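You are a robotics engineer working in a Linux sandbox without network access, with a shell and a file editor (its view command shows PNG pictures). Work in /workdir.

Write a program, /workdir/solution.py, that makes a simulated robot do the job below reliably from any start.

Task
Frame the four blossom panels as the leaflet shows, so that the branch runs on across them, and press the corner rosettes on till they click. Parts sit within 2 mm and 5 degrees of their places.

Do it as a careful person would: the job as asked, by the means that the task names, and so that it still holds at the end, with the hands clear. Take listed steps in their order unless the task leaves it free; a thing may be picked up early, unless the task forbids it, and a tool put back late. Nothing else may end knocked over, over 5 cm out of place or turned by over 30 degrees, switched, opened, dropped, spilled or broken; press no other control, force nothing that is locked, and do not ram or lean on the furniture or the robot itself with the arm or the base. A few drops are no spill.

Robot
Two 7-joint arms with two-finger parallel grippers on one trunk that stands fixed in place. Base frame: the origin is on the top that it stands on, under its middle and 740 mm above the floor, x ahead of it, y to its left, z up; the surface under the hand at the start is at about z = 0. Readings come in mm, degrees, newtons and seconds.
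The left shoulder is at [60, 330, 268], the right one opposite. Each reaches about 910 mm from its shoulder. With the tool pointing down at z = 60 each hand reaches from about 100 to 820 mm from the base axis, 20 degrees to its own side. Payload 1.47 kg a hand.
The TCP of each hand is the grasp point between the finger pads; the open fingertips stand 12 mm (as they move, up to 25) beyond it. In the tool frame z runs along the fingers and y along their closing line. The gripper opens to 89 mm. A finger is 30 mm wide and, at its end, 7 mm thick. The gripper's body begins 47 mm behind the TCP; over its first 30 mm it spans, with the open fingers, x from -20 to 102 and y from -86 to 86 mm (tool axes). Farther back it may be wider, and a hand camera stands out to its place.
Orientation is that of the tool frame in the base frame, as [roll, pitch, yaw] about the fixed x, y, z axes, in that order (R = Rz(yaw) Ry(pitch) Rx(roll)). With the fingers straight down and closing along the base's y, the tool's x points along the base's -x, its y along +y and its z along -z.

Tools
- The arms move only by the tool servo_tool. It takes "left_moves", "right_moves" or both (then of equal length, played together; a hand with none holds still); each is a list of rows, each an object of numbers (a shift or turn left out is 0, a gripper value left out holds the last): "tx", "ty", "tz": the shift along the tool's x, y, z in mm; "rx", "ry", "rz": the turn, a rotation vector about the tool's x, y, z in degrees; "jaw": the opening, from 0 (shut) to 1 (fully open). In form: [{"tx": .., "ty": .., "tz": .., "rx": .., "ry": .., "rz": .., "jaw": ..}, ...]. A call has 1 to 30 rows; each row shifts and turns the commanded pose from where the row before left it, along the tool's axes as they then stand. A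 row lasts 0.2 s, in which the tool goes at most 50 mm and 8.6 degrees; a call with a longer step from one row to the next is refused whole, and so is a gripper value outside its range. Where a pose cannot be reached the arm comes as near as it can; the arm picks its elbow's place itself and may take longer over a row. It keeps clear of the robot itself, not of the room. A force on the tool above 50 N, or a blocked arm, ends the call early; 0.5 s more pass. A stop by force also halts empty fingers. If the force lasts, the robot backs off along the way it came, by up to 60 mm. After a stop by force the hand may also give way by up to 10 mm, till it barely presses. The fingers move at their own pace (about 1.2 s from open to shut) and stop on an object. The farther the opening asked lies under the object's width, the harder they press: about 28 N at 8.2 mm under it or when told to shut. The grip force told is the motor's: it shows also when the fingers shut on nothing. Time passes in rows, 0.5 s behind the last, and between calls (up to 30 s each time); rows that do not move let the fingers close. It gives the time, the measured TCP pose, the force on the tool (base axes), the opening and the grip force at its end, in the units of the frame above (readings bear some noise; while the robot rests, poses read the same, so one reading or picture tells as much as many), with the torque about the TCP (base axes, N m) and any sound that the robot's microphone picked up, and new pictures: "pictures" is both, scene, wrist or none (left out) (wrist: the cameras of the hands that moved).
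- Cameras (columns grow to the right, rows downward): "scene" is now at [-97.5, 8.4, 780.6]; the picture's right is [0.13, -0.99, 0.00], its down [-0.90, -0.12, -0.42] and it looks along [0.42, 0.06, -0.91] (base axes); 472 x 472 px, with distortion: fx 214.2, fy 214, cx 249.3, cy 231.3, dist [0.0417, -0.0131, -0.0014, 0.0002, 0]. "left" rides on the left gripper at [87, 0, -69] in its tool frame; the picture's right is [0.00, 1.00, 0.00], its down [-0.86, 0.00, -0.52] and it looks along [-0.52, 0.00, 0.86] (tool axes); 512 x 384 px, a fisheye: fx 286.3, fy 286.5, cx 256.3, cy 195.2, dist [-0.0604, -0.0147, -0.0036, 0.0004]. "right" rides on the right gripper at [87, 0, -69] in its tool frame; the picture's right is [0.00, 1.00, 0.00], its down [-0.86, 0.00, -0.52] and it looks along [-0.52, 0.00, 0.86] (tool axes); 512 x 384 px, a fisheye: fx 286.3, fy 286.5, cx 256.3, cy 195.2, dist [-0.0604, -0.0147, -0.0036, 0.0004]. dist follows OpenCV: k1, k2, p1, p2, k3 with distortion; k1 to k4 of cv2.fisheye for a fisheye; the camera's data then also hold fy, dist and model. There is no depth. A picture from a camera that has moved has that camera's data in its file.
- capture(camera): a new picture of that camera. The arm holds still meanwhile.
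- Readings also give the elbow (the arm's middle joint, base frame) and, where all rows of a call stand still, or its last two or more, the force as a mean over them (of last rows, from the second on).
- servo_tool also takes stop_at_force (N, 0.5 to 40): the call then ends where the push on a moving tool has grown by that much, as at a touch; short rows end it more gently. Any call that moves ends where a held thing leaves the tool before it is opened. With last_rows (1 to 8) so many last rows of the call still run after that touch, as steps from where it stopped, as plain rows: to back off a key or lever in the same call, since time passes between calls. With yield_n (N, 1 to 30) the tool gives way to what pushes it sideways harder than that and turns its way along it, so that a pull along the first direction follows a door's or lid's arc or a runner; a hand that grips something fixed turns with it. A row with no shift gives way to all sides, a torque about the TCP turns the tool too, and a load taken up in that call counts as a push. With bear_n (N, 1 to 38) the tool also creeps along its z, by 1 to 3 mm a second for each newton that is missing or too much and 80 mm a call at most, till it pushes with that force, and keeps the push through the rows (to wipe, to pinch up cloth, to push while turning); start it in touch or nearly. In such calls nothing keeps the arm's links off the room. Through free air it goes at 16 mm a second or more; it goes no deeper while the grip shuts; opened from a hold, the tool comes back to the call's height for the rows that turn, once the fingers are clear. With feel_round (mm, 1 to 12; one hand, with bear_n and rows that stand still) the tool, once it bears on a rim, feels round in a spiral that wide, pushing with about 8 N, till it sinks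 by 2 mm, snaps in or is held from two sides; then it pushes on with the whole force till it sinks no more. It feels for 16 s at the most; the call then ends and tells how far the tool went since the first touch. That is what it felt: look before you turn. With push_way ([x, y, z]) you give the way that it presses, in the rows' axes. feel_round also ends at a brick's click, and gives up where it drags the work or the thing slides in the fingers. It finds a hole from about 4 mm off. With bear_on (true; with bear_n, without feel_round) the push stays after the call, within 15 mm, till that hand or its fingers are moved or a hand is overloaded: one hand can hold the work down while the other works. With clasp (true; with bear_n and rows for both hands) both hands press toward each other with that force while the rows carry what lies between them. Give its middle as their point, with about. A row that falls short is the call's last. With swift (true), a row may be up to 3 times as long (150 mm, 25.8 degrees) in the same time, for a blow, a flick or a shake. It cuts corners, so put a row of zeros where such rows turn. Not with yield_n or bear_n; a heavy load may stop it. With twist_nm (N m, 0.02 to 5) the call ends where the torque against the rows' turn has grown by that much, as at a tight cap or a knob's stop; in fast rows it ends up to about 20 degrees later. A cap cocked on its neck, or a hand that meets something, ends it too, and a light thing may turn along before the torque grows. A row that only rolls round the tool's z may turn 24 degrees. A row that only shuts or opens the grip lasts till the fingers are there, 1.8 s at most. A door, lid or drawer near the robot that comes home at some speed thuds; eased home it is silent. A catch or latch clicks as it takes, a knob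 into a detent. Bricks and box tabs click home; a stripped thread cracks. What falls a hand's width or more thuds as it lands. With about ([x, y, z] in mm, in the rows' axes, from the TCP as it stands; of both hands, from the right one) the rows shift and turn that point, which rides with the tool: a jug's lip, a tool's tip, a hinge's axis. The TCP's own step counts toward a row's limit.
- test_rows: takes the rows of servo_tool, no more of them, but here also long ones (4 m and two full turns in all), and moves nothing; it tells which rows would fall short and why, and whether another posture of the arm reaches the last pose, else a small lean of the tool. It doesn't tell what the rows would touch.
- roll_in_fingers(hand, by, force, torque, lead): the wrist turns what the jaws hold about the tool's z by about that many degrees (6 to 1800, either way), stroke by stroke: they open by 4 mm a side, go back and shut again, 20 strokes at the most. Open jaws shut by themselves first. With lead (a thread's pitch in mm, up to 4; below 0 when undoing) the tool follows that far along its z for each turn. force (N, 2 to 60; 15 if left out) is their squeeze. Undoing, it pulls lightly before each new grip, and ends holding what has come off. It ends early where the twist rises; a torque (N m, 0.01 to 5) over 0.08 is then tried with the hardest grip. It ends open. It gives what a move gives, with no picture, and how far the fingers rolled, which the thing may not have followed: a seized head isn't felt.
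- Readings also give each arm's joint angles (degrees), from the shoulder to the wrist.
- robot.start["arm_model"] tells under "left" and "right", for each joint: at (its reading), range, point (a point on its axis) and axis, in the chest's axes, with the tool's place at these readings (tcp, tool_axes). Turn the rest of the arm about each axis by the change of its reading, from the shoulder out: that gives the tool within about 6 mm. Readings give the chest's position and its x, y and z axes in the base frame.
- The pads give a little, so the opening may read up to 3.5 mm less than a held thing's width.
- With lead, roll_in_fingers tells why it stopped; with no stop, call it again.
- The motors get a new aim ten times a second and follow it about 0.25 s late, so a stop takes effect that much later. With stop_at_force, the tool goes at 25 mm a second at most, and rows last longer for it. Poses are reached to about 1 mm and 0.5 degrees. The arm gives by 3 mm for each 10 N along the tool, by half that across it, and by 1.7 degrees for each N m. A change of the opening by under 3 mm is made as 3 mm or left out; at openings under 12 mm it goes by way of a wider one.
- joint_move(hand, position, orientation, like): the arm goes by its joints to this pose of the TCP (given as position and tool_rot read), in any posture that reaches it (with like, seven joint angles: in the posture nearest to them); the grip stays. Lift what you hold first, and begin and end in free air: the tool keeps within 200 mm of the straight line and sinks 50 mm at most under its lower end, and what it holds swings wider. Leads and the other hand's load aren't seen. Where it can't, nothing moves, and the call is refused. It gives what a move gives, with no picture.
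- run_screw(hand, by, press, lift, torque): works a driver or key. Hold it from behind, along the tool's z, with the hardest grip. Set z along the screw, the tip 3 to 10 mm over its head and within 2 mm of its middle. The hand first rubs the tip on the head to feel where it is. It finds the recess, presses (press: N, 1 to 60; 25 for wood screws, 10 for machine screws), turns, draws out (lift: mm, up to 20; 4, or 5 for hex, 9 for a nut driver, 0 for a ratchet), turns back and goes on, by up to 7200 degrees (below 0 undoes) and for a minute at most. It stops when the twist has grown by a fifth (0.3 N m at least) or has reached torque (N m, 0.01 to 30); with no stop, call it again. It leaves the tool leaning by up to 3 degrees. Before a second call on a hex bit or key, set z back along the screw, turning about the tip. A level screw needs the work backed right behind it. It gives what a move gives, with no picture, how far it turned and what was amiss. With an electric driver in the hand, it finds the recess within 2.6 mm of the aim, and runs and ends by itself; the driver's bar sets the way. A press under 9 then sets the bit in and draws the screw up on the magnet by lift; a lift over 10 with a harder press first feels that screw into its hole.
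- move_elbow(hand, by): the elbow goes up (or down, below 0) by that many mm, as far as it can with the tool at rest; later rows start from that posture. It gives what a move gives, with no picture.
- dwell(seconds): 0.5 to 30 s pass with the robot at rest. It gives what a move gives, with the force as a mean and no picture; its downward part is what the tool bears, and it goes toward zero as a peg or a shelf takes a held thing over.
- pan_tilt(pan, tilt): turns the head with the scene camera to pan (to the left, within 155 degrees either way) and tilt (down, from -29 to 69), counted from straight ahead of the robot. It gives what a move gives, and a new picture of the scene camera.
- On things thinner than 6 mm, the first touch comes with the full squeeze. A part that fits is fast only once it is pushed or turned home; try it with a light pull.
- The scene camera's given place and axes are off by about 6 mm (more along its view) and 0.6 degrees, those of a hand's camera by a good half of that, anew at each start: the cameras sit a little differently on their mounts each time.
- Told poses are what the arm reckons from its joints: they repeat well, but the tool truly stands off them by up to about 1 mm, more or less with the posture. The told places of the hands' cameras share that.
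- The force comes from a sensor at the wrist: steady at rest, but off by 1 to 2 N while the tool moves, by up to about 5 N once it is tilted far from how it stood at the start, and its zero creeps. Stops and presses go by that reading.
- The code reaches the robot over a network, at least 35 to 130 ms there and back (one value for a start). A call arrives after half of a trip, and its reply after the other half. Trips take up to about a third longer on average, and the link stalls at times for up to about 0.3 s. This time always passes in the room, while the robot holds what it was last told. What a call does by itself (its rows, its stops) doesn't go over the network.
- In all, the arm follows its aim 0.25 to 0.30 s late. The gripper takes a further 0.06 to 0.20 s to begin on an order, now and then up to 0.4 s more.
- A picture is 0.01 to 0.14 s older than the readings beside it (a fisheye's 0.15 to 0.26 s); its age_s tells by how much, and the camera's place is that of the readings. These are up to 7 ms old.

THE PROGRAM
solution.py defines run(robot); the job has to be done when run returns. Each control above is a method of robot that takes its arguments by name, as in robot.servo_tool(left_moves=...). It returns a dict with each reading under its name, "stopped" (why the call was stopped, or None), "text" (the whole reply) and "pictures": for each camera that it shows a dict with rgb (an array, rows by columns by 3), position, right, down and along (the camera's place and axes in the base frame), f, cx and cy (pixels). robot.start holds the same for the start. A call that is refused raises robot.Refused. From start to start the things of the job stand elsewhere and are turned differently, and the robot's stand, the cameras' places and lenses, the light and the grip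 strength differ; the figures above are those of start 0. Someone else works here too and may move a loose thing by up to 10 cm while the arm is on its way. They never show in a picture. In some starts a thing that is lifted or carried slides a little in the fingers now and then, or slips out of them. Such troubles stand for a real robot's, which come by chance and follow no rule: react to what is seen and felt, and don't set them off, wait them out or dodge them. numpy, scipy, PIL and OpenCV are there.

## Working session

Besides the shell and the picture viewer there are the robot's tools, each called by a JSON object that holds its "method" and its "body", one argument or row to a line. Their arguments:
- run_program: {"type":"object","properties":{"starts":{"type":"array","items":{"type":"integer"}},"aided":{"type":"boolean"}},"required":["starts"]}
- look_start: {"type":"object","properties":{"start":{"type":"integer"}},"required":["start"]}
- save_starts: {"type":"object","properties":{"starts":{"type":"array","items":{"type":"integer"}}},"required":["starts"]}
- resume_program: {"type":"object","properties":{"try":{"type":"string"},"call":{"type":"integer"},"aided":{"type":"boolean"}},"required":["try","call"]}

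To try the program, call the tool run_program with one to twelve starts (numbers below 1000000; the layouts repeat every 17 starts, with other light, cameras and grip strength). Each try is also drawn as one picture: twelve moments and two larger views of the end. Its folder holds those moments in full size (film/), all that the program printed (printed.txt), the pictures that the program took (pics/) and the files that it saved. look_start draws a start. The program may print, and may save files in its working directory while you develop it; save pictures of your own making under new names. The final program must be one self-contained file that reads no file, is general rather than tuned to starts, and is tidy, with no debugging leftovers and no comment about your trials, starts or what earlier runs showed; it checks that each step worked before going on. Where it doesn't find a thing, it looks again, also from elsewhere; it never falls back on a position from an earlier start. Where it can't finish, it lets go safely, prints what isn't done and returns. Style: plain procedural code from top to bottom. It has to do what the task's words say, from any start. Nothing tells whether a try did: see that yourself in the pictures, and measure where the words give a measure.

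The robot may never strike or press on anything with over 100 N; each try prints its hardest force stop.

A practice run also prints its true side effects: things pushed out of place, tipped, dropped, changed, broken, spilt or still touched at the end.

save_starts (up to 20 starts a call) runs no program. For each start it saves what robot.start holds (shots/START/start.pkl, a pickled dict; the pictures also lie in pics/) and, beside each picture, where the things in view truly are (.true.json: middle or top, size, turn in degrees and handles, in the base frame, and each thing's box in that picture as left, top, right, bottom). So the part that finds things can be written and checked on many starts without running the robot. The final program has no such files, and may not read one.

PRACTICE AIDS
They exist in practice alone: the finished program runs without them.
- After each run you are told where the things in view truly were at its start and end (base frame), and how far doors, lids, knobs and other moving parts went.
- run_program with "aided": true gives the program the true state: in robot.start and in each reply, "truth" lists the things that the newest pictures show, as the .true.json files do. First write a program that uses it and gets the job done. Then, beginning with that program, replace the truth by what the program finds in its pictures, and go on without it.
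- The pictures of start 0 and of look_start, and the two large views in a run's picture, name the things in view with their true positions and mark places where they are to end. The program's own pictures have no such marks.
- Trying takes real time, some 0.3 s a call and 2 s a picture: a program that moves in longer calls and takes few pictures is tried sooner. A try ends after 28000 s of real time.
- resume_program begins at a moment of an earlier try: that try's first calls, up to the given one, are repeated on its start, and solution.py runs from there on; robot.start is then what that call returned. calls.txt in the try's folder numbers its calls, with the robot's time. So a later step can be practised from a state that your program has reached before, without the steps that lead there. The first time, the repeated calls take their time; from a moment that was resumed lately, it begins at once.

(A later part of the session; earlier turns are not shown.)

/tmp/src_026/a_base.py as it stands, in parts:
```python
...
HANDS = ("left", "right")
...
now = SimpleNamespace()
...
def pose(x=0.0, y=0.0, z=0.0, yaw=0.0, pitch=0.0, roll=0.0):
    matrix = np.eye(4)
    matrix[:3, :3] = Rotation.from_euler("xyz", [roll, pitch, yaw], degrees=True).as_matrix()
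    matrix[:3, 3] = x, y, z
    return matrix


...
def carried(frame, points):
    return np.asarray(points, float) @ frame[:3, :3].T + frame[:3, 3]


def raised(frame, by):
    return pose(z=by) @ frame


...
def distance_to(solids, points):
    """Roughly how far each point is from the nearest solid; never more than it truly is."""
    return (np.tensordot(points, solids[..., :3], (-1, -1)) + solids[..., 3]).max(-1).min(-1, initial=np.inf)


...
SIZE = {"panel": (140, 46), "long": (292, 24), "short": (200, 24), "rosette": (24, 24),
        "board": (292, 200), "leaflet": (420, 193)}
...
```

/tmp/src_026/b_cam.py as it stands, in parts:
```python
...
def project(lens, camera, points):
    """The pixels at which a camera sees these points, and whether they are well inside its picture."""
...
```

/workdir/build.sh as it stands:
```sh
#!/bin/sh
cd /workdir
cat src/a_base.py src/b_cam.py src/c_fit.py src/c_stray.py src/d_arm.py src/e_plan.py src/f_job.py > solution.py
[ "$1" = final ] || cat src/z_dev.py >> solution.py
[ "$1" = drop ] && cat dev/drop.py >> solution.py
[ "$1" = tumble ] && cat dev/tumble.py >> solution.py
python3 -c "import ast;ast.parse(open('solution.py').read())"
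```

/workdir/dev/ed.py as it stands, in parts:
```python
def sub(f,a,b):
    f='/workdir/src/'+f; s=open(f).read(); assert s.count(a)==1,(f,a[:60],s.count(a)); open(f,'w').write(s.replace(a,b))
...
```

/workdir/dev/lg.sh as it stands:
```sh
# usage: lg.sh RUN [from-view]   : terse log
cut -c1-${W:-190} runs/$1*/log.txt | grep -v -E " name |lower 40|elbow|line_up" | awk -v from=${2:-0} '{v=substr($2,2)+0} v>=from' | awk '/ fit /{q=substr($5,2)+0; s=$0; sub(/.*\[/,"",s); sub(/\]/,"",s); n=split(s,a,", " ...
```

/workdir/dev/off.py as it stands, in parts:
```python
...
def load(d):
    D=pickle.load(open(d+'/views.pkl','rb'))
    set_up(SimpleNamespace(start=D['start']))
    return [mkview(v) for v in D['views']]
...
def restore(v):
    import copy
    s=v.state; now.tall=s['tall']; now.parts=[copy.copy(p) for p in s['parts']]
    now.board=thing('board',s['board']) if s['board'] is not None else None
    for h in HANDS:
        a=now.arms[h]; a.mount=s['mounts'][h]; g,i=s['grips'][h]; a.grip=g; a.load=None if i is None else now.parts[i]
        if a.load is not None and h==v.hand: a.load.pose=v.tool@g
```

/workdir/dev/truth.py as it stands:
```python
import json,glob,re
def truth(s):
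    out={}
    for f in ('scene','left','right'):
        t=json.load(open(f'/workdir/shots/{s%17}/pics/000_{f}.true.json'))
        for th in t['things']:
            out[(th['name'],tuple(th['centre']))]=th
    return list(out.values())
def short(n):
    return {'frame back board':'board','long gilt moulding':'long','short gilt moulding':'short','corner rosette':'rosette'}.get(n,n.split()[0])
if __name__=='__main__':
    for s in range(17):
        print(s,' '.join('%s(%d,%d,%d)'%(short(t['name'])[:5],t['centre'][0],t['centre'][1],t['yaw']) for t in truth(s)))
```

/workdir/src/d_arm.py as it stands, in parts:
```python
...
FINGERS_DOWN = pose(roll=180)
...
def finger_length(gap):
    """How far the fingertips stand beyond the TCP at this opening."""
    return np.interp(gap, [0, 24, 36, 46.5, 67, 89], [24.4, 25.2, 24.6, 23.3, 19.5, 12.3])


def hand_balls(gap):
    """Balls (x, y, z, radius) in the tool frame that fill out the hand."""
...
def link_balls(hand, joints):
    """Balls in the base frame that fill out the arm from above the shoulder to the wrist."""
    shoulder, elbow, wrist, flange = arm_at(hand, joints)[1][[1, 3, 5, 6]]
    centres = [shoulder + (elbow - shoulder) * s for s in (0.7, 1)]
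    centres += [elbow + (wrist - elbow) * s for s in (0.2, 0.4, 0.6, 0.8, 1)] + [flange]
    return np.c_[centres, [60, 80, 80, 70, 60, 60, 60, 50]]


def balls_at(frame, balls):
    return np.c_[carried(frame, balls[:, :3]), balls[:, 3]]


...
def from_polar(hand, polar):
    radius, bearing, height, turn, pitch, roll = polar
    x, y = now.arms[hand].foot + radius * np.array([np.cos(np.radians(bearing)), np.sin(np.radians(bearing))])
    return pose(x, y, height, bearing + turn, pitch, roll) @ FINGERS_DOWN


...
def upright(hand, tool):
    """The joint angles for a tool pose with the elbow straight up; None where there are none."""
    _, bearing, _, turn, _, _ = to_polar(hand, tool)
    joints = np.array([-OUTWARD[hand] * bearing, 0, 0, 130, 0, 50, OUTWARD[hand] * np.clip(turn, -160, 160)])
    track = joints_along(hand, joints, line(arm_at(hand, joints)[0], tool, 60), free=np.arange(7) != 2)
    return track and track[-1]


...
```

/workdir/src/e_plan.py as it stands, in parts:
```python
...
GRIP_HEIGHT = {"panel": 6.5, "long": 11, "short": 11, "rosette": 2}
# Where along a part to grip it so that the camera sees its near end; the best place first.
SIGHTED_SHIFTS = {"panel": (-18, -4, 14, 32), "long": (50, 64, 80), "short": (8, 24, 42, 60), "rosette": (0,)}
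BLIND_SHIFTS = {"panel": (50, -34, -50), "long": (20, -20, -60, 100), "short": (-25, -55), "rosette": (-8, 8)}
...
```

```bash
cd /workdir && ls runs/029_start150 runs/029_start150/film && awk '$0 ~ / 1[67][0-9][0-9]\./' runs/029_start150/calls.txt | grep -v test_rows | cut -c1-200 | tail -40; sh dev/lg.sh 029_start150 144 | awk '$1>1580 && $1<1830' | grep -v TEST | cut -c1-220 | head -50
```

```text
runs/029_start150:
calls.txt
film
film.png
log.txt
pics
printed.txt
solution.py
views.pkl

runs/029_start150/film:
00_0s.png
01_52s.png
02_122s.png
03_193s.png
04_306s.png
05_475s.png
06_729s.png
07_900s.png
08_1106s.png
09_1360s.png
10_1760s.png
11_2133s.png
2332 1694.8 s servo_tool
2334 1701.5 s servo_tool
2335 1705.7 s servo_tool
2336 1706.7 s servo_tool
2337 1707.5 s servo_tool
2340 1708.6 s servo_tool
2341 1714.6 s servo_tool
2342 1716.0 s servo_tool
2343 1717.6 s servo_tool
2345 1718.6 s servo_tool
2346 1725.7 s servo_tool
2347 1728.5 s servo_tool
2348 1729.6 s servo_tool
2349 1732.0 s servo_tool
2350 1744.0 s servo_tool
2351 1746.4 s servo_tool
2352 1756.8 s servo_tool
2353 1759.2 s servo_tool
2358 1762.3 s servo_tool
2359 1768.1 s servo_tool
2360 1769.4 s servo_tool
2362 1770.3 s servo_tool
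2363 1771.3 s servo_tool
2364 1775.7 s servo_tool
2365 1776.7 s servo_tool
2366 1777.5 s servo_tool
2367 1778.6 s servo_tool
2368 1780.2 s servo_tool
2370 1782.2 s servo_tool
2371 1783.0 s servo_tool
2372 1783.8 s servo_tool
2374 1787.3 s servo_tool
2375 1788.2 s servo_tool
2377 1794.6 s servo_tool
2378 1799.9 s joint_move
 1588 v144 PLAN rosette [334.0, -275.0] ('relay', 12.9, 'left', 'gap', 39, 'shift', 2.0, 'pick', [663.0, -65.0, 31.0, 102.0, 32.0], 'put', [588.0, -68.0, 26.0, -67.0, -67.0])
 1588 v144 STRAY PLAN rosette (12.9, 'left', 'gap', 39, 'grasp', [2.0, 0.0, 31.0], 'pick', [663.0, -65.0, 31.0, 102.0, 32.0, -0.0], 'put', [588.0, -68.0, 26.0, -67.0, -67.0, -0.0])
 1716 v144   grip left
 1730 v144   !! left stopped in row 3 (left hand): the arm was blocked; the commanded pose is now the measured one None [279.1, -217.1, 89.8] 4
 1730 v144 TROUBLE stopped in row 3 (left hand): the arm was blocked; the commanded pose is now the measured one
 1732 v144   no travel left [507.0, -67.0, 88.0, -68.0, 32.0, -0.0]
 1732 v144   no travel left [495.0, -63.0, 88.0, -72.0, 32.0, -0.0]
 1732 v144   no travel left [475.0, -68.0, 88.0, -67.0, 32.0, -0.0]
 1732 v144   no travel left [489.0, -72.0, 88.0, -63.0, 32.0, -0.0]
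 1732 v144   no travel left [521.0, -70.0, 88.0, -65.0, 32.0, -0.0]
 1732 v144   no travel left [529.0, -62.0, 88.0, -73.0, 32.0, -0.0]
 1732 v144   no travel left [540.0, -65.0, 88.0, -70.0, 32.0, -0.0]
 1732 v144   no travel left [462.0, -64.0, 88.0, -71.0, 32.0, -0.0]
 1732 v144   no travel left [486.0, -59.0, 88.0, -76.0, 32.0, -0.0]
 1732 v144   no travel left [458.0, -74.0, 88.0, -61.0, 32.0, -0.0]
 1732 v144   no travel left [506.0, -75.0, 88.0, -60.0, 32.0, -0.0]
 1732 v144   no travel left [443.0, -70.0, 88.0, -65.0, 32.0, -0.0]
 1732 v144   no travel left [476.0, -68.0, 88.0, -37.0, 32.0, 0.0]
 1732 v144   no travel left [463.0, -64.0, 88.0, -41.0, 32.0, 0.0]
 1732 v144   no travel left [444.0, -70.0, 88.0, -35.0, 32.0, 0.0]
 1732 v144   no travel left [476.0, -78.0, 88.0, -57.0, 32.0, -0.0]
 1732 v144   no travel left [553.0, -69.0, 88.0, -66.0, 32.0, -0.0]
 1732 v144   no travel left [452.0, -60.0, 88.0, -75.0, 32.0, -0.0]
 1732 v144   no travel left [537.0, -74.0, 88.0, -61.0, 32.0, -0.0]
 1732 v144   no travel left [460.0, -74.0, 88.0, -31.0, 32.0, 0.0]
 1732 v144   no travel left [496.0, -63.0, 88.0, -42.0, 32.0, 0.0]
 1732 v144   no travel left [429.0, -66.0, 88.0, -69.0, 32.0, -0.0]
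 1732 v144   no travel left [430.0, -66.0, 88.0, -39.0, 32.0, 0.0]
 1732 v144   no travel left [453.0, -60.0, 88.0, -45.0, 32.0, 0.0]
 1732 v144   no travel left [491.0, -72.0, 88.0, -33.0, 32.0, 0.0]
 1732 v144   no travel left [487.0, -59.0, 88.0, -46.0, 32.0, 0.0]
 1732 v144   no travel left [562.0, -61.0, 88.0, -74.0, 32.0, -0.0]
 1732 v144   no travel left [508.0, -67.0, 88.0, -38.0, 32.0, 0.0]
 1732 v144   no travel left [478.0, -55.0, 88.0, -80.0, 32.0, -0.0]
 1732 v144   no travel left [428.0, -76.0, 88.0, -59.0, 32.0, -0.0]
 1732 v144   no travel left [429.0, -76.0, 88.0, -29.0, 32.0, 0.0]
 1732 v144   no travel left [412.0, -72.0, 88.0, -33.0, 32.0, 0.0]
 1732 v144   no travel left [419.0, -61.0, 88.0, -44.0, 32.0, 0.0]
 1732 v144   no travel left [411.0, -72.0, 88.0, -63.0, 32.0, -0.0]
 1732 v144   no travel left [496.0, -81.0, 88.0, -54.0, 32.0, -0.0]
 1732 v144   no travel left [418.0, -61.0, 88.0, -74.0, 32.0, -0.0]
 1732 v144   no travel left [480.0, -55.0, 88.0, -50.0, 32.0, 0.0]
 1732 v144   no travel left [477.0, -77.0, 88.0, -28.0, 32.0, 0.0]
 1732 v144   no travel left [573.0, -64.0, 88.0, -71.0, 32.0, -0.0]
 1732 v144   no travel left [525.0, -79.0, 88.0, -56.0, 32.0, -0.0]
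 1744 v144   !! left stopped in row 26 (left hand): the arm was blocked (hand on something outside); the commanded pose is now the measured one None [273.0, -210.5, 45.3] 30
 1744 v144 TROUBLE stopped in row 26 (left hand): the arm was blocked (hand on something outside); the commanded pose is now the measured one
 1746 v144   no travel left [507.0, -67.0, 88.0, -68.0, 32.0, -0.0]
 1746 v144   no travel left [521.0, -70.0, 88.0, -65.0, 32.0, -0.0]
 1746 v144   no travel left [489.0, -72.0, 88.0, -63.0, 32.0, -0.0]
```

```bash
cd /workdir && sh dev/lg.sh 029_start154 | grep -v -E "TEST|no travel|grip" | awk '/PLAN long/{f=1} f' | head -120 | cut -c1-170
```

```text
  307 v39 PLAN long [301.0, 346.0] ('direct', 0.2, 'left', 'gap', 39, 'shift', 50.0, 'pick', [292.0, 4.0, 37.0, 3.0, 0.0], 'put', [426.0, -33.0, 49.0, -57.0, -0.0])
  339 v43   lower 18.5 False [417.2, 99.8, 59.6] F [0.4, -0.4, -0.9] 
  342 v43   rock False [418.3, 99.4, 52.7] F [-2.1, 0.2, 0.0]
  343 v44   off_seat long [0.2, 7.6] [0.2, 0.2, 6.5, 0.0, 0.5, -0.0]
  346 v45   off_seat long [0.7, 1.6] [0.1, -0.3, 0.4, -0.0, -0.5, 0.1]
  346 v45 DONE long
  348 v45 PLAN long [247.0, 443.0] ('direct', 0.7, 'left', 'gap', 39, 'shift', 50.0, 'pick', [257.0, 23.0, 36.0, -36.0, 0.0], 'put', [293.0, -52.0, 49.0, -38.0, -0.0])
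  371 v48    fit long q0.92 [3.8, -0.0, -0.7, 0.1, 0.3, 0.0]
  379 v49   lower 18.5 True [240.9, 103.6, 74.8] F [0.4, 0.3, -0.7] 
  380 v50   off_seat long [1.6, 30.0] [1.5, 0.3, 28.8, 0.2, 0.5, 0.5]
  388 v51   lower 18.5 True [237.9, 105.2, 74.8] F [0.2, 0.2, 0.1] 
  389 v52   off_seat long [4.2, 29.4] [-0.4, -3.5, 28.9, 0.1, 0.2, 0.3]
  397 v53   lower 18.5 True [242.3, 104.7, 74.8] F [0.3, 0.4, -0.3] 
  398 v54   off_seat long [0.9, 33.1] [0.4, 0.7, 30.0, 0.1, 1.2, 0.1]
  404 v55   lower 18.5 True [240.9, 105.2, 74.6] F [-0.3, 0.3, 0.5] 
  405 v56   off_seat long [1.1, 34.9] [1.0, -0.1, 30.8, -0.1, 1.6, -0.1]
  410 v57   lower 18.5 True [241.5, 107.9, 74.3] F [0.2, 0.8, 0.5] 
  411 v58    fit long q1.00 [-0.2, 0.1, 2.3, -0.0, 2.2, -0.0]
  411 v58   off_seat long [0.9, 38.2] [-0.8, 0.3, 32.3, 0.0, 2.3, 0.0]
  419 v59   lower 18.5 True [240.7, 108.2, 73.9] F [0.6, 0.3, 0.5] 
  419 v60    fit long q0.88 [-0.1, 0.1, 3.0, -0.0, 3.0, -0.1]
  419 v60    fit long q0.91 [-0.1, 0.1, 3.1, -0.0, 3.0, -0.1]
  419 v60    fit long q0.88 [-0.1, 0.1, 3.1, -0.0, 3.0, -0.1]
  419 v60   off_seat long [0.5, 39.2] [0.3, -0.4, 32.6, -0.0, 2.6, 0.0]
  424 v61   lower 18.5 True [243.1, 109.7, 73.5] F [0.0, 0.1, -0.1] 
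  425 v62    fit long q0.88 [0.0, -0.0, 3.1, 0.0, 3.1, 0.1]
  425 v62    fit long q0.88 [-0.1, -0.1, 2.8, 0.0, 2.9, 0.1]
  425 v62    fit long q0.88 [-0.1, -0.1, 2.9, 0.0, 3.0, 0.1]
  425 v62   off_seat long [3.0, 42.4] [0.5, 2.6, 34.0, 0.3, 3.3, 0.2]
  431 v63   lower 18.5 True [244.0, 112.4, 72.8] F [0.1, 0.5, -0.8] 
  432 v64    fit long q0.00 [-0.5, -0.1, 3.0, -0.0, 3.8, 0.1]
  432 v64    fit long q0.00 [-0.5, -0.1, 3.0, -0.0, 3.8, 0.1]
  432 v64    fit long q1.00 [-7.2, -0.2, 2.7, -0.0, 3.4, 0.1]
  432 v64   off_seat long [7.5, 41.0] [-7.3, 3.4, 33.5, -0.1, 3.0, -0.0]
  442 v65   lower 18.5 False [241.3, 106.3, 53.2] F [3.4, 0.8, 0.2] 
  444 v65   rock False [237.7, 105.8, 56.3] F [1.4, -0.2, -1.0]
  445 v66    fit board q1.00 [-0.2, -4.1, 0.1, -0.0, 0.0, 0.7]
  445 v66   off_seat long [1.7, 17.3] [-0.7, 0.6, 15.4, -0.2, 0.7, -0.4]
  455 v67   lower 18.5 False [237.0, 103.7, 54.8] F [2.9, -0.2, 0.4] 
  457 v67   rock False [234.3, 103.7, 57.4] F [1.1, -0.1, -1.0]
  458 v68    fit long q0.97 [-0.7, -0.0, 2.9, -0.1, 2.5, -0.0]
  458 v68    fit board q1.00 [1.0, -4.4, 0.2, 0.0, -0.0, 1.1]
  458 v68   off_seat long [2.7, 23.7] [-0.2, 1.1, 18.8, 0.0, 1.9, -0.7]
  468 v69   lower 18.5 False [232.6, 107.3, 52.4] F [1.7, -2.7, 0.8] 
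  472 v69   rock False [229.8, 108.2, 56.9] F [-1.1, -2.9, -1.5]
  473 v70    fit long q0.94 [-0.1, -0.2, 2.6, -0.1, 2.7, 0.1]
  473 v70    fit board q1.00 [-4.9, -6.0, 0.3, 0.0, -0.0, 1.2]
  473 v70   off_seat long [3.1, 26.3] [-0.3, 1.7, 19.6, -0.8, 2.6, -0.5]
  483 v71   lower 18.5 False [227.9, 108.8, 52.5] F [3.3, -1.9, 0.9] 
  486 v71   rock False [224.9, 108.6, 57.0] F [0.9, -1.0, -1.0]
  486 v72    fit long q0.93 [-0.4, 0.0, 2.2, -0.1, 2.1, -0.0]
  486 v72    fit board q1.00 [-1.1, -5.3, 0.3, 0.0, -0.0, 1.3]
  486 v72   off_seat long [2.9, 24.3] [-0.1, 1.5, 19.6, -0.3, 1.8, -0.6]
  488 v72 TROUBLE the long will not go in
  503 v72   lower 27.0 True [308.1, -125.4, 30.0] F [-0.6, 2.3, 6.2] 
  565 v82 parts [('long', 273.0, -107.0, -0.0, -29), ('short', 373.0, 597.0, 0.0, -11), ('short', 308.0, 530.0, -0.0, 2), ('rosette', 572.0, -200.0, 0.0, -72), ('rosette'
  578 v82 PLAN long [273.0, -107.0] ('direct', 1.7, 'left', 'gap', 39, 'shift', 80.0, 'pick', [554.0, -59.0, 36.0, 30.0, 0.0], 'put', [310.0, -57.0, 48.0, -29.0, 0.0])
  616 v86   lower 18.5 False [228.0, 70.4, 60.0] F [0.2, 0.4, -1.4] 
  619 v86   rock False [227.0, 70.2, 53.6] F [3.9, 0.8, -1.4]
  620 v87    fit long q1.00 [-1.0, 0.4, 2.4, -0.0, 1.3, -0.2]
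  620 v87    fit board q0.88 [-0.4, -3.1, 0.1, 0.0, 0.0, -0.2]
  620 v87   off_seat long [2.9, 12.5] [-0.1, 2.7, 8.9, 0.4, 1.4, -0.1]
  623 v88    fit board q0.96 [0.6, 2.3, -0.2, -0.0, -0.0, 0.2]
  623 v88   off_seat long [1.6, 0.6] [-0.4, 0.7, -0.3, -0.0, -0.4, -0.4]
  623 v88 DONE long
  623 v88 PLAN short [308.0, 530.0] ('direct', 0.1, 'left', 'gap', 39, 'shift', 8.0, 'pick', [325.0, 38.0, 36.0, -36.0, 0.0], 'put', [408.0, -49.0, 48.0, 53.0, 0.0])
  659 v92   lower 8.5 False [327.4, 22.6, 59.6] F [0.7, 0.9, -1.3] 
  662 v92   rock False [328.9, 21.9, 53.2] F [0.8, 4.2, -0.6]
  663 v93   off_seat short [0.3, 7.0] [-0.0, -0.0, 6.2, -0.1, 0.4, -0.2]
  667 v94   off_seat short [0.8, 1.2] [0.3, 0.8, 0.4, -0.0, -0.5, 0.0]
  667 v94 DONE short
  669 v94 PLAN short [373.0, 597.0] ('direct', 0.6, 'left', 'gap', 39, 'shift', 8.0, 'pick', [416.0, 40.0, 36.0, -51.0, -0.0], 'put', [252.0, -9.0, 48.0, 13.0, -0.0])
  703 v98   lower 8.5 False [308.6, 289.7, 60.2] F [0.5, 0.7, -0.8] 
  706 v98   rock False [308.9, 291.0, 53.3] F [0.5, -1.5, -0.3]
  707 v99   off_seat short [1.1, 6.4] [-0.4, 1.1, 5.6, -0.1, 0.5, 0.0]
  710 v100   off_seat short [1.0, 0.1] [-0.4, 0.7, 0.1, 0.0, 0.0, 0.1]
  710 v100 DONE short
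  710 v100 PLAN rosette [219.0, -339.0] ('direct', 4.2, 'left', 'gap', 39, 'shift', 0.0, 'pick', [688.0, -77.0, 30.0, 102.0, 12.0], 'put', [359.0, -61.0, 62.0, -2.0, 12.0
  721 v101    fit rosette q1.00 [1.2, -1.4, 0.3, -0.0, -0.0, -12.9]
  721 v101    fit rosette q1.00 [1.6, -0.6, 0.3, -0.0, -0.0, 14.7]
  742 v104   lower 10.0 False [232.8, 16.5, 63.4] F [0.0, 2.0, 3.6] 
  743 v105   off_seat rosette [0.6, 2.8] [0.1, 0.6, 2.8, -0.2, 0.2, 0.2]
  760 v106   !! left stopped in row 19 (left hand): the force on the tool changed by as much as was asked; the commanded pose now lies on the row's line, as far along as 
  760 v106   lower 43.0 True [233.5, 15.5, 71.5] F [1.4, 0.5, 1.4] snap
  762 v106   press (np.float64(47.55892562519057), 'snap')
  762 v106 DONE rosette
  762 v106 PLAN rosette [124.0, 35.0] ('direct', 3.1, 'left', 'gap', 39, 'shift', 0.0, 'pick', [302.0, -78.0, 30.0, 44.0, 12.0], 'put', [461.0, -41.0, 61.0, -23.0, 12.0])
  768 v107    fit rosette q1.00 [0.1, -0.2, 0.1, -0.0, -0.0, -12.3]
  768 v107    fit rosette q1.00 [0.1, -0.2, 0.1, -0.0, 0.0, 17.5]
  768 v107    fit rosette q1.00 [0.2, -0.1, 0.1, -0.0, 0.0, 2.7]
  768 v107 PLAN rosette [124.0, 35.0] ('direct', 3.0, 'left', 'gap', 39, 'shift', 0.0, 'pick', [302.0, -78.0, 30.0, 32.0, 12.0], 'put', [461.0, -41.0, 61.0, -23.0, 12.0])
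  772 v108    fit rosette q1.00 [-0.1, 0.3, 0.3, -0.0, 0.0, -16.7]
  772 v108    fit rosette q1.00 [-0.2, 0.2, 0.4, -0.0, 0.0, 12.7]
  793 v111   lower 10.0 False [407.9, 28.8, 64.7] F [1.1, 0.9, 1.5] 
  793 v112   off_seat rosette [0.2, 3.0] [0.1, 0.2, 2.9, -0.2, 0.2, 0.3]
  806 v113   !! left stopped in row 21 (left hand): the force on the tool changed by as much as was asked; the commanded pose now lies on the row's line, as far along as 
  806 v113   lower 43.0 True [410.2, 26.2, 71.4] F [0.3, 1.5, 2.7] snap
  807 v113   press (np.float64(47.233313500733004), 'snap')
  807 v113 DONE rosette
  816 v113 PLAN rosette [572.0, -200.0] ('direct', 2.8, 'right', 'gap', 39, 'shift', 0.0, 'pick', [528.0, 14.0, 27.0, 4.0, 0.0], 'put', [708.0, 62.0, 59.0, 9.0, 0.0])
  829 v114    fit rosette q0.97 [0.5, -1.6, -0.1, -0.0, -0.0, -18.5]
  829 v114    fit rosette q0.98 [0.0, -1.7, -0.1, -0.0, 0.0, 8.3]
  829 v114    fit rosette q0.98 [0.9, -1.4, -0.1, -0.0, -0.0, -6.4]
  829 v114 PLAN rosette [571.0, -201.0] ('direct', 2.3, 'right', 'gap', 39, 'shift', 0.0, 'pick', [527.0, 14.0, 27.0, -18.0, 0.0], 'put', [708.0, 62.0, 59.0, 9.0, 0.0])
  833 v115    fit rosette q1.00 [-0.6, 0.4, 0.3, -0.0, -0.0, -13.4]
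  833 v115    fit rosette q1.00 [-0.8, 0.1, 0.3, -0.0, -0.0, 16.2]
  858 v118   lower 10.0 False [389.6, 294.8, 60.9] F [-0.1, -0.6, 2.6] 
  858 v119   off_seat rosette [0.8, 2.5] [-0.1, 0.8, 2.5, 0.1, 0.0, -0.2]
  873 v120   !! right stopped in row 27 (right hand): the force on the tool changed by as much as was asked; the commanded pose now lies on the row's line, as far along a
  873 v120   lower 43.0 True [391.6, 299.7, 71.7] F [-0.1, -0.9, 1.8] snap
  874 v120   press (np.float64(47.321454841571025), 'snap')
  874 v120 DONE rosette
  874 v120 PLAN rosette [357.0, -279.0] ('direct', 3.5, 'right', 'gap', 39, 'shift', 0.0, 'pick', [302.0, 10.0, 30.0, 10.0, 12.0], 'put', [632.0, 76.0, 62.0, -94.0, 12.0]
  884 v121    fit rosette q1.00 [-0.1, 0.2, 0.3, -0.0, 0.0, 3.1]
  884 v121    fit rosette q1.00 [0.0, 0.2, 0.3, -0.0, 0.0, -11.7]
  884 v121    fit rosette q1.00 [-0.1, 0.2, 0.3, -0.0, 0.0, 17.4]
  910 v124   lower 10.0 False [213.0, 284.1, 65.5] F [-1.7, -2.1, 3.4] 
  911 v125   off_seat rosette [0.7, 2.1] [-0.4, -0.7, 2.0, -0.2, -0.1, -0.1]
  925 v126   !! right stopped in row 29 (right hand): the force on the tool changed by as much as was asked; the commanded pose now lies on the row's line, as far along a
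  925 v126   lower 43.0 True [225.3, 289.8, 68.6] F [0.0, -1.8, 2.6] snap
```

View /workdir/runs/029_start150/film/10_1760s.png

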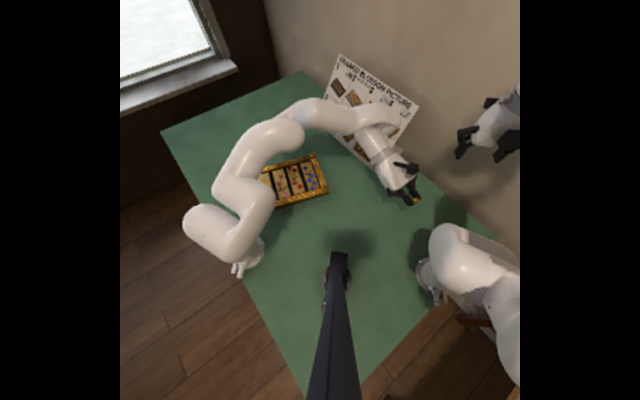

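```bash
cd /workdir && export PYTHONPATH=dev:$PYTHONPATH && cat dev/w.py dev/off.py dev/lg.sh; grep -E "^ +3[4-8][0-9] " runs/029_start154/log.txt | cut -c1-150
```

```text
# usage: w.py run:view ... : overlays of the state before each view
from off import *
ims=[]; raw='-r' in sys.argv; cur=None
for a in [a for a in sys.argv[1:] if a[0]!='-']:
    r,i=a.split(':')
    if r!=cur: V=load(glob.glob('runs/%s*'%r)[0]); cur=r
    v=V[int(i)]; restore(v)
    im=overlay(v,[] if raw or now.board is None else [now.board]+now.parts,sc=1.5).copy(); cv2.putText(im,a,(5,20),0,.7,(255,255,0),2); ims.append(im)
sheet(ims,cols=min(2,len(ims)))
import sys,pickle,time,glob; sys.path.insert(0,'/workdir'); sys.path.insert(0,'/workdir/dev')
import solution as S
from solution import *
from truth import truth, short
np.set_printoptions(suppress=True,linewidth=200,precision=2)
class View(SimpleNamespace):
    def __getattr__(s,n):
        if n!='tint': raise AttributeError(n)
        s.tint=tint_of(smoothed(s.lens)); return s.tint
def mkview(v):
    v=View(**v)
    if now.arms[v.hand].table_tint is None: now.arms[v.hand].table_tint=table_tint(v.tint)
    return v
def load(d):
    D=pickle.load(open(d+'/views.pkl','rb'))
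    set_up(SimpleNamespace(start=D['start']))
    return [mkview(v) for v in D['views']]
def true_pose(t):
    n=short(t['name']); yaw=t['yaw']; c=np.array(t['centre'],float)
    if n in BLOSSOMS:
        yaw+=90; d={'blue':2.5,'red':-.5}.get(n,0); c[:2]+=d*np.array([np.cos(np.radians(yaw)),np.sin(np.radians(yaw))])
    return n,c,yaw+22.5*(n=='rosette')
def errs(s,things):
    out=[]
    for p in things:
        c=[true_pose(t) for t in truth(s)]; c=[t for t in c if t[0]==p.name]
        n,c,yaw=min(c,key=lambda t:norm(t[1][:2]-p.pose[:2,3]))
        per={'rosette':45,'panel':360}.get(p.kind,180)
        out.append('%s %.1f/%.0f q%.2f'%(n[:4],norm(c[:2]-p.pose[:2,3]),(yaw_of(p.pose)-yaw+per/2)%per-per/2,getattr(p,'quality',0))+(' m%.2f,%.2f'%tuple(sorted(p.matches.values())[:-3:-1]) if hasattr(p,'matches') else ''))
    return ' | '.join(out)
def overlay(view,items,reach=2,sc=2,fingers=False):
    im=cv2.resize(np.clip(view.lens['rgb']*1.3,0,255).astype(np.uint8),None,fx=sc,fy=sc,interpolation=cv2.INTER_CUBIC)
    if fingers:
        x,y=np.meshgrid(np.arange(-1.5,1.5,.01),np.arange(-1,1,.01)); C=camera_of(view); r=np.dstack([x,y,0*x+1]).reshape(-1,3)@C[:3,:3].T
        hit=ray_lengths(finger_solids(view),C[:3,3],r).min(1)<1e9
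        for u in project(view.lens,C,C[:3,3]+r[hit])[0]: cv2.circle(im,tuple(((u+.5)*sc-.5).round().astype(int)),0,(0,160,255),-1)
    for it in items:
        m=edge_marks(view,it,reach); u0=m.pixels-m.shift[:,None]*m.normal
        for u,f,s in zip(u0,m.found,m.shift):
            cv2.circle(im,tuple((((u+.5)*sc-.5)*8).round().astype(int)),10,(0,255,255) if f and abs(s)<1.3 else (255,0,255),-1,cv2.LINE_AA,3)
    return im[::-1,::-1]
def sheet(ims,cols=2,out='/workdir/dev/a.png'):
    ims=list(ims)
    while len(ims)%cols: ims.append(ims[0]*0)
    cv2.imwrite(out,np.vstack([np.hstack(ims[i:i+cols]) for i in range(0,len(ims),cols)])[...,::-1])
def restore(v):
    import copy
    s=v.state; now.tall=s['tall']; now.parts=[copy.copy(p) for p in s['parts']]
    now.board=thing('board',s['board']) if s['board'] is not None else None
    for h in HANDS:
        a=now.arms[h]; a.mount=s['mounts'][h]; g,i=s['grips'][h]; a.grip=g; a.load=None if i is None else now.parts[i]
        if a.load is not None and h==v.hand: a.load.pose=v.tool@g
# usage: lg.sh RUN [from-view]   : terse log
cut -c1-${W:-190} runs/$1*/log.txt | grep -v -E " name |lower 40|elbow|line_up" | awk -v from=${2:-0} '{v=substr($2,2)+0} v>=from' | awk '/ fit /{q=substr($5,2)+0; s=$0; sub(/.*\[/,"",s); sub(/\]/,"",s); n=split(s,a,", "); m=0; for(i=1;i<=n;i++){x=a[i]<0?-a[i]:a[i]; if(x>m)m=x}; if(q>=0.7&&m<2.2)next} {print}'
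  342 v43   rock False [418.3, 99.4, 52.7] F [-2.1, 0.2, 0.0]
  343 v44    fit long q0.95 [-0.1, -0.0, 0.9, 0.0, 0.0, 0.0]
  343 v44    fit board q1.00 [-0.1, 0.9, 0.6, -0.0, -0.1, 0.1]
  343 v44   off_seat long [0.2, 7.6] [0.2, 0.2, 6.5, 0.0, 0.5, -0.0]
  346 v45    fit board q1.00 [0.4, 0.6, 0.4, -0.0, -0.1, -0.1]
  346 v45    fit long q0.95 [0.1, -0.3, 0.4, -0.0, -0.5, 0.1]
  346 v45   off_seat long [0.7, 1.6] [0.1, -0.3, 0.4, -0.0, -0.5, 0.1]
  346 v45 DONE long
  348 v45   elbow left 52 1 -20 136 2 43 -59 -> 52 1 -20 136 2 43 -59 [0.4, 0.1, -0.1, 0.0, 0.0, 0.1] 
  348 v45 PLAN long [247.0, 443.0] ('direct', 0.7, 'left', 'gap', 39, 'shift', 50.0, 'pick', [257.0, 23.0, 36.0, -36.0, 0.0], 'put', [293.0, -52.0, 49
  350 v45   elbow left 52 1 -20 136 2 43 -59 -> 52 1 -20 136 2 43 -59 [0.4, 0.1, -0.0, 0.0, 0.0, 0.1] 
  354 v45   elbow left 5 -34 -34 168 -26 45 -16 -> 5 -34 -34 168 -26 45 -16 [-0.5, 0.2, -0.3, 0.0, -0.2, 0.0] 
  356 v46    fit long q1.00 [0.3, -0.6, -0.1, -0.0, -0.2, -0.6]
  363 v46   lower 40.0 False [296.1, 431.5, 35.0] F [0.1, 0.2, -0.8] 
  364 v46   grip left
  367 v47    fit long q1.00 [-0.0, -0.2, 0.3, -0.1, 0.1, -0.0]
  371 v48    fit long q0.80 [-0.0, 0.1, 0.1, 0.0, 0.5, -0.0]
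  371 v48    fit long q0.92 [3.8, -0.0, -0.7, 0.1, 0.3, 0.0]
  371 v48    fit board q0.98 [-0.2, -0.1, 0.1, -0.0, -0.1, 0.2]
  373 v49    fit long q0.95 [0.0, 0.1, 0.8, 0.1, 0.2, -0.0]
  373 v49    fit board q1.00 [-0.3, -0.0, 0.1, -0.0, -0.0, -0.0]
  378 v49   line_up [0.06, -1.02, -0.31, 0.15, -0.08, 0.22]
  379 v49   lower 18.5 True [240.9, 103.6, 74.8] F [0.4, 0.3, -0.7] 
  380 v50    fit long q0.95 [1.2, 0.2, 1.0, 0.0, 0.2, 0.0]
  380 v50    fit board q0.98 [0.2, -0.7, 0.2, 0.0, -0.0, -0.2]
  380 v50   off_seat long [1.6, 30.0] [1.5, 0.3, 28.8, 0.2, 0.5, 0.5]
  382 v51    fit long q0.97 [-0.3, -0.1, -0.2, 0.1, 0.3, -0.0]
  382 v51    fit board q0.98 [-0.0, 0.5, 0.1, -0.0, -0.0, 0.2]
  387 v51   line_up [-0.14, -0.06, -0.15, 0.03, -0.14, 0.23]
  388 v51   lower 18.5 True [237.9, 105.2, 74.8] F [0.2, 0.2, 0.1] 
  389 v52    fit long q1.00 [-0.0, 0.1, 1.1, 0.0, 0.0, 0.1]
  389 v52    fit board q1.00 [0.0, 0.1, 0.1, -0.0, -0.0, 0.0]
  389 v52   off_seat long [4.2, 29.4] [-0.4, -3.5, 28.9, 0.1, 0.2, 0.3]
```

```bash
cd /workdir && export PYTHONPATH=dev:$PYTHONPATH && ./build.sh final && python3 dev/w.py 029_start154:47 029_start154:48 029_start154:49 029_start154:65
```

```text
(no output)
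```

View /workdir/dev/a.png

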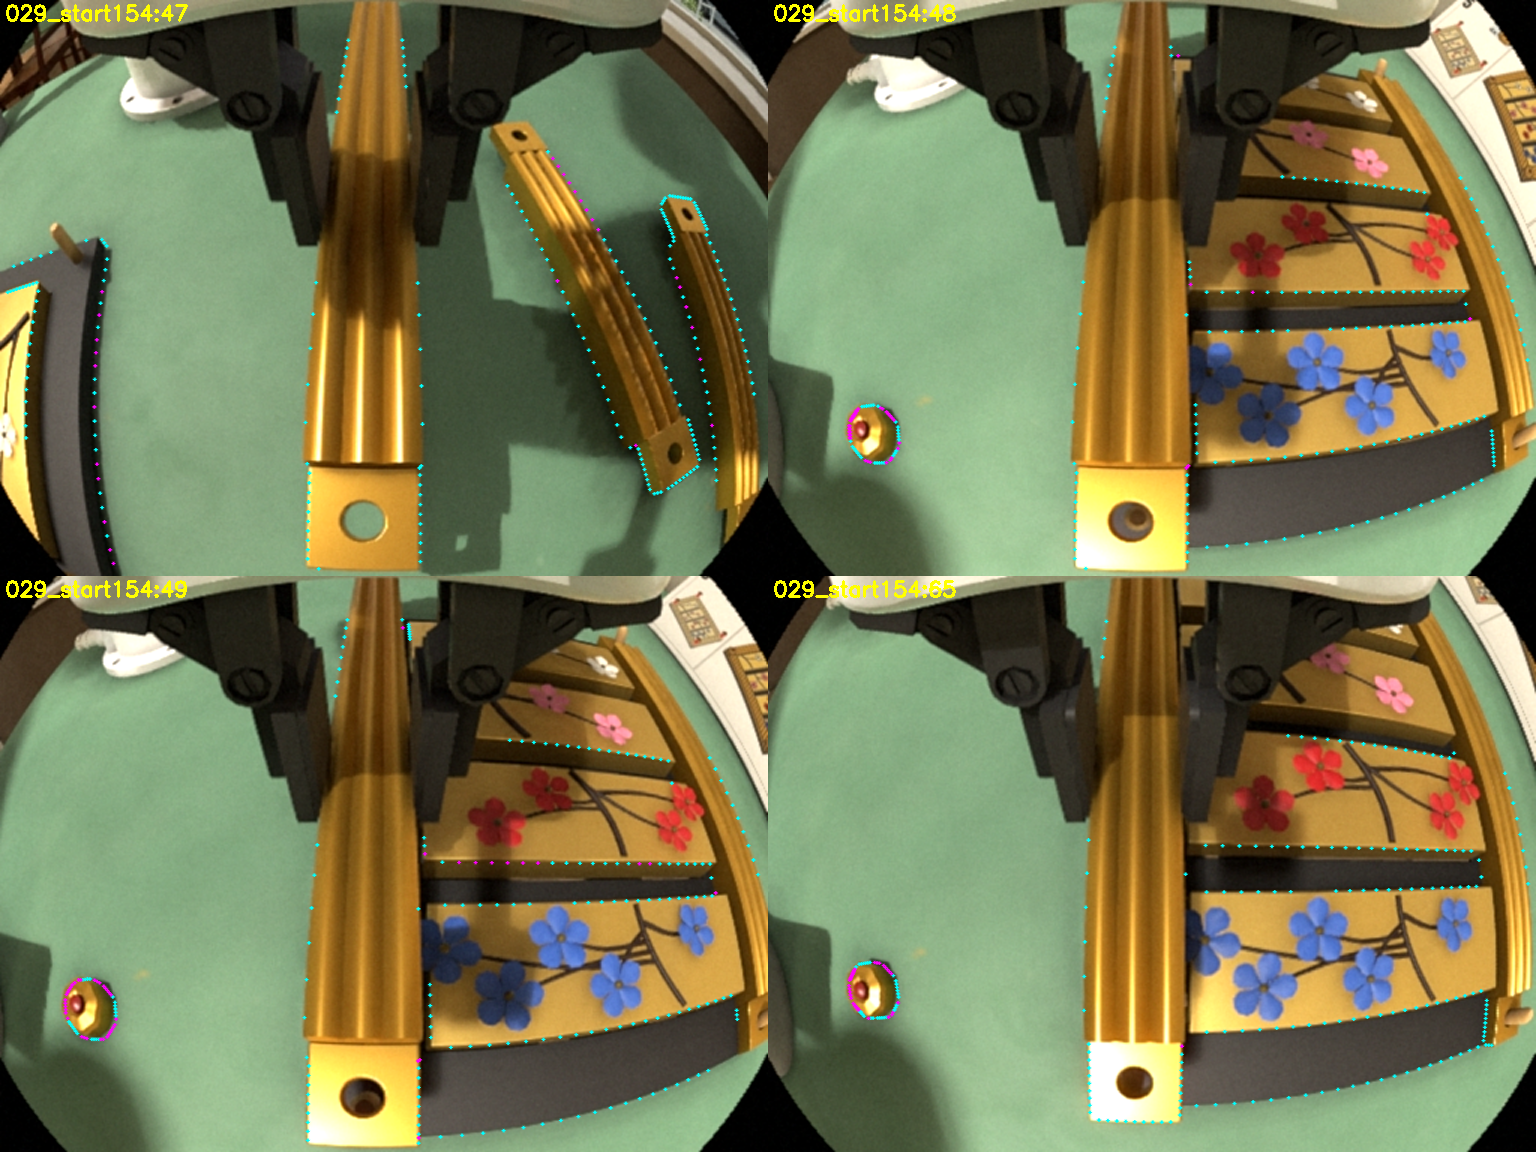

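```bash
cd /workdir && export PYTHONPATH=dev:$PYTHONPATH && cat > /tmp/m.py <<'E'
from off import *
import re
rows=[]
for d in sorted(glob.glob('runs/029_*')+glob.glob('runs/026_*')):
    D=pickle.load(open(d+'/views.pkl','rb')); V=D['views']
    for h in HANDS:
        v=[v for v in V if v['hand']==h][-1]; M=v['state']['mounts'][h]; lens=v['lens']
        out=[]
        for kind,shift,z in (('long',50,10),('long',56,10),('short',8,20),('short',14,20),('panel',-18,15.7),('panel',-12,15.7)):
            g=pose(shift,0,GRIP_HEIGHT[kind])@FINGERS_DOWN@pose(z=-finger_length(SIZE[kind][1]))
            p=carried(inv(g),[SIZE[kind][0]/2,0,z]); out.append(project(lens,M,p)[0][1])
        rows.append(out)
rows=np.array(rows); print(rows.min(0),rows.mean(0),rows.std(0),sep='\n'); print((rows<6).mean(0))
E
python3 /tmp/m.py
```

```text
[-7.52  9.26 -0.89 18.41 11.14 31.5 ]
[16.9  33.22 26.01 44.5  38.18 57.36]
[7.8  7.6  8.57 8.26 8.57 8.19]
[0.08 0.   0.02 0.   0.   0.  ]
```

```bash
cd /workdir && export PYTHONPATH=dev:$PYTHONPATH && python3 - <<'E'
from ed import *
sub('e_plan.py','{"panel": (-18, -4, 14, 32), "long": (50, 64, 80), "short": (8, 24, 42, 60),','{"panel": (-16, -2, 14, 32), "long": (57, 68, 82), "short": (14, 27, 43, 60),')
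E
grep -n -E "^ 1(5[89]|6|7[0-3])" runs/029_start150/log.txt | grep -v "no travel" | cut -c1-330 | tail -12
cat > /tmp/m.py <<'E'
from off import *
V=load('runs/029_start150'); v=V[144]; restore(v)
print(now.tall[-1]); 
for k in v.read: 
    if 'truth'==k: print([t for t in v.read[k] if 'leaf' in t['name']])
print([t for t in now.robot.start['truth'] if 'leaf' in t['name']])
tool=from_polar('left',[588,-68,26,-67,-67,0])
for up in (75,64,20,0):
    t=raised(tool,up); j=upright('left',t); print(up,j)
    if j is not None:
        b=link_balls('left',j); print((distance_to(now.tall[-1:],b[:,:3])-b[:,3]).round()); b=balls_at(t,hand_balls(24)); print((distance_to(now.tall[-1:],b[:,:3])-b[:,3]).round()[:5], b[2])
E
python3 /tmp/m.py
```

```text
491: 1588 v144 PLAN rosette [334.0, -275.0] ('relay', 12.9, 'left', 'gap', 39, 'shift', 2.0, 'pick', [663.0, -65.0, 31.0, 102.0, 32.0], 'put', [588.0, -68.0, 26.0, -67.0, -67.0])
492: 1588 v144 STRAY PLAN rosette (12.9, 'left', 'gap', 39, 'grasp', [2.0, 0.0, 31.0], 'pick', [663.0, -65.0, 31.0, 102.0, 32.0, -0.0], 'put', [588.0, -68.0, 26.0, -67.0, -67.0, -0.0])
493: 1707 v144   elbow left -92 -61 124 74 79 84 61 -> -92 -61 124 74 79 84 61 [0.3, 0.2, -0.1, 0.0, 0.1, 0.0] 
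494: 1715 v144   lower 40.0 False [336.6, -273.4, 30.5] F [-0.2, -1.0, -0.2] 
495: 1716 v144   grip left
496: 1730 v144   !! left stopped in row 3 (left hand): the arm was blocked; the commanded pose is now the measured one None [279.1, -217.1, 89.8] 4
497: 1730 v144 TROUBLE stopped in row 3 (left hand): the arm was blocked; the commanded pose is now the measured one
[[  -0.     -0.     -1.      0.  ]
 [   0.67   -0.67    0.33 -537.63]
 [   0.      0.      1.   -265.  ]
 [  -0.67    0.67    0.33  355.41]
 [  -0.71   -0.71    0.    241.87]
 [   0.71    0.71   -0.   -661.87]
 [  -0.     -0.     -1.      0.  ]
 [   0.67   -0.67    0.33 -537.63]
 [   0.      0.      1.   -265.  ]
 [  -0.67    0.67    0.33  355.41]]
[{'name': 'leaflet', 'centre': [650.0, -13.0, 133.0], 'size': [420.0, 193.0, 265.0], 'yaw': -135.0, 'tilt': 0, 'foot_top_z': [0.0, 265.0]}]
[{'name': 'leaflet', 'centre': [650.0, -13.0, 133.0], 'size': [420.0, 193.0, 265.0], 'yaw': -135.0, 'tilt': 0, 'foot_top_z': [0.0, 265.0]}]
75 [  47.91   37.      0.    104.61   77.36   70.41 -138.84]
[467. 405. 339. 283. 227. 160.  94.  27.]
[ 21.  33.  38. 138. 100.] [433.33 -62.22 192.82  50.  ]
64 [  47.95   38.42    0.    104.19   77.74   70.18 -139.87]
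[462. 398. 333. 277. 221. 156.  90.  24.]
[ 20.  29.  34. 138. 100.] [433.33 -62.22 181.82  50.  ]
20 [  48.07   44.35    0.    101.96   79.16   69.37 -143.72]
[444. 372. 308. 254. 201. 137.  73.   9.]
[ 20.  15.  20. 138. 100.] [433.33 -62.22 137.82  50.  ]
0 [  48.11   47.19    0.    100.64   79.77   69.07 -145.32]
[436. 361. 297. 244. 191. 128.  65.   8.]
[ 20.   8.  13. 138. 100.] [433.33 -62.22 117.82  50.  ]
```

```bash
cd /workdir && export PYTHONPATH=dev:$PYTHONPATH && cat dev/tumble.py && cat dev/all.sh && ls dev
```

```text
_adv, _todo = advance, {'rosette': 2, 'short': 1, 'long': 1}
MOST_TROUBLES = 12
def advance(kind):
    if _todo.get(kind) and not strays():
        _todo[kind] -= 1
        part = min((p for p in loose_parts() if p.kind == kind), key=lambda p: norm(p.pose[:2, 3] - (400, 0)))
        part.rest, part.fallen, part.astray = (160, 0) if kind == 'rosette' else (0, 90), True, True
        _say('=== TUMBLE', kind)
    _adv(kind)
_wrap('locate', lambda *a: _say('  truth tilts', [(t['centre'], t['tilt']) for v in _V[::-1][:3] for t in v['read'].get('truth', []) if t['tilt'] > 5][:1]))
(python3 dev/sim.py 0 1 2 3 4 5 6 7 8 > /tmp/a.txt 2>&1 &  python3 dev/sim.py 9 10 11 12 13 14 15 16 > /tmp/b.txt 2>&1; wait); cat /tmp/a.txt /tmp/b.txt
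a.png
all.sh
b.png
cal.py
cam.py
cases
col.py
drop.py
ed.py
ev.py
flip.py
lc.py
lg.sh
lib0.py
loc.py
m2.py
mkcases.py
mont.py
obs.pkl
off.py
prev.py
scene0.png
scene1.png
sim.py
survey.py
t.py
t1.py
t2.py
t3.py
t4.py
t5.py
t6.py
t7.py
t8.py
truth.py
tumble.py
v.py
w.py
```

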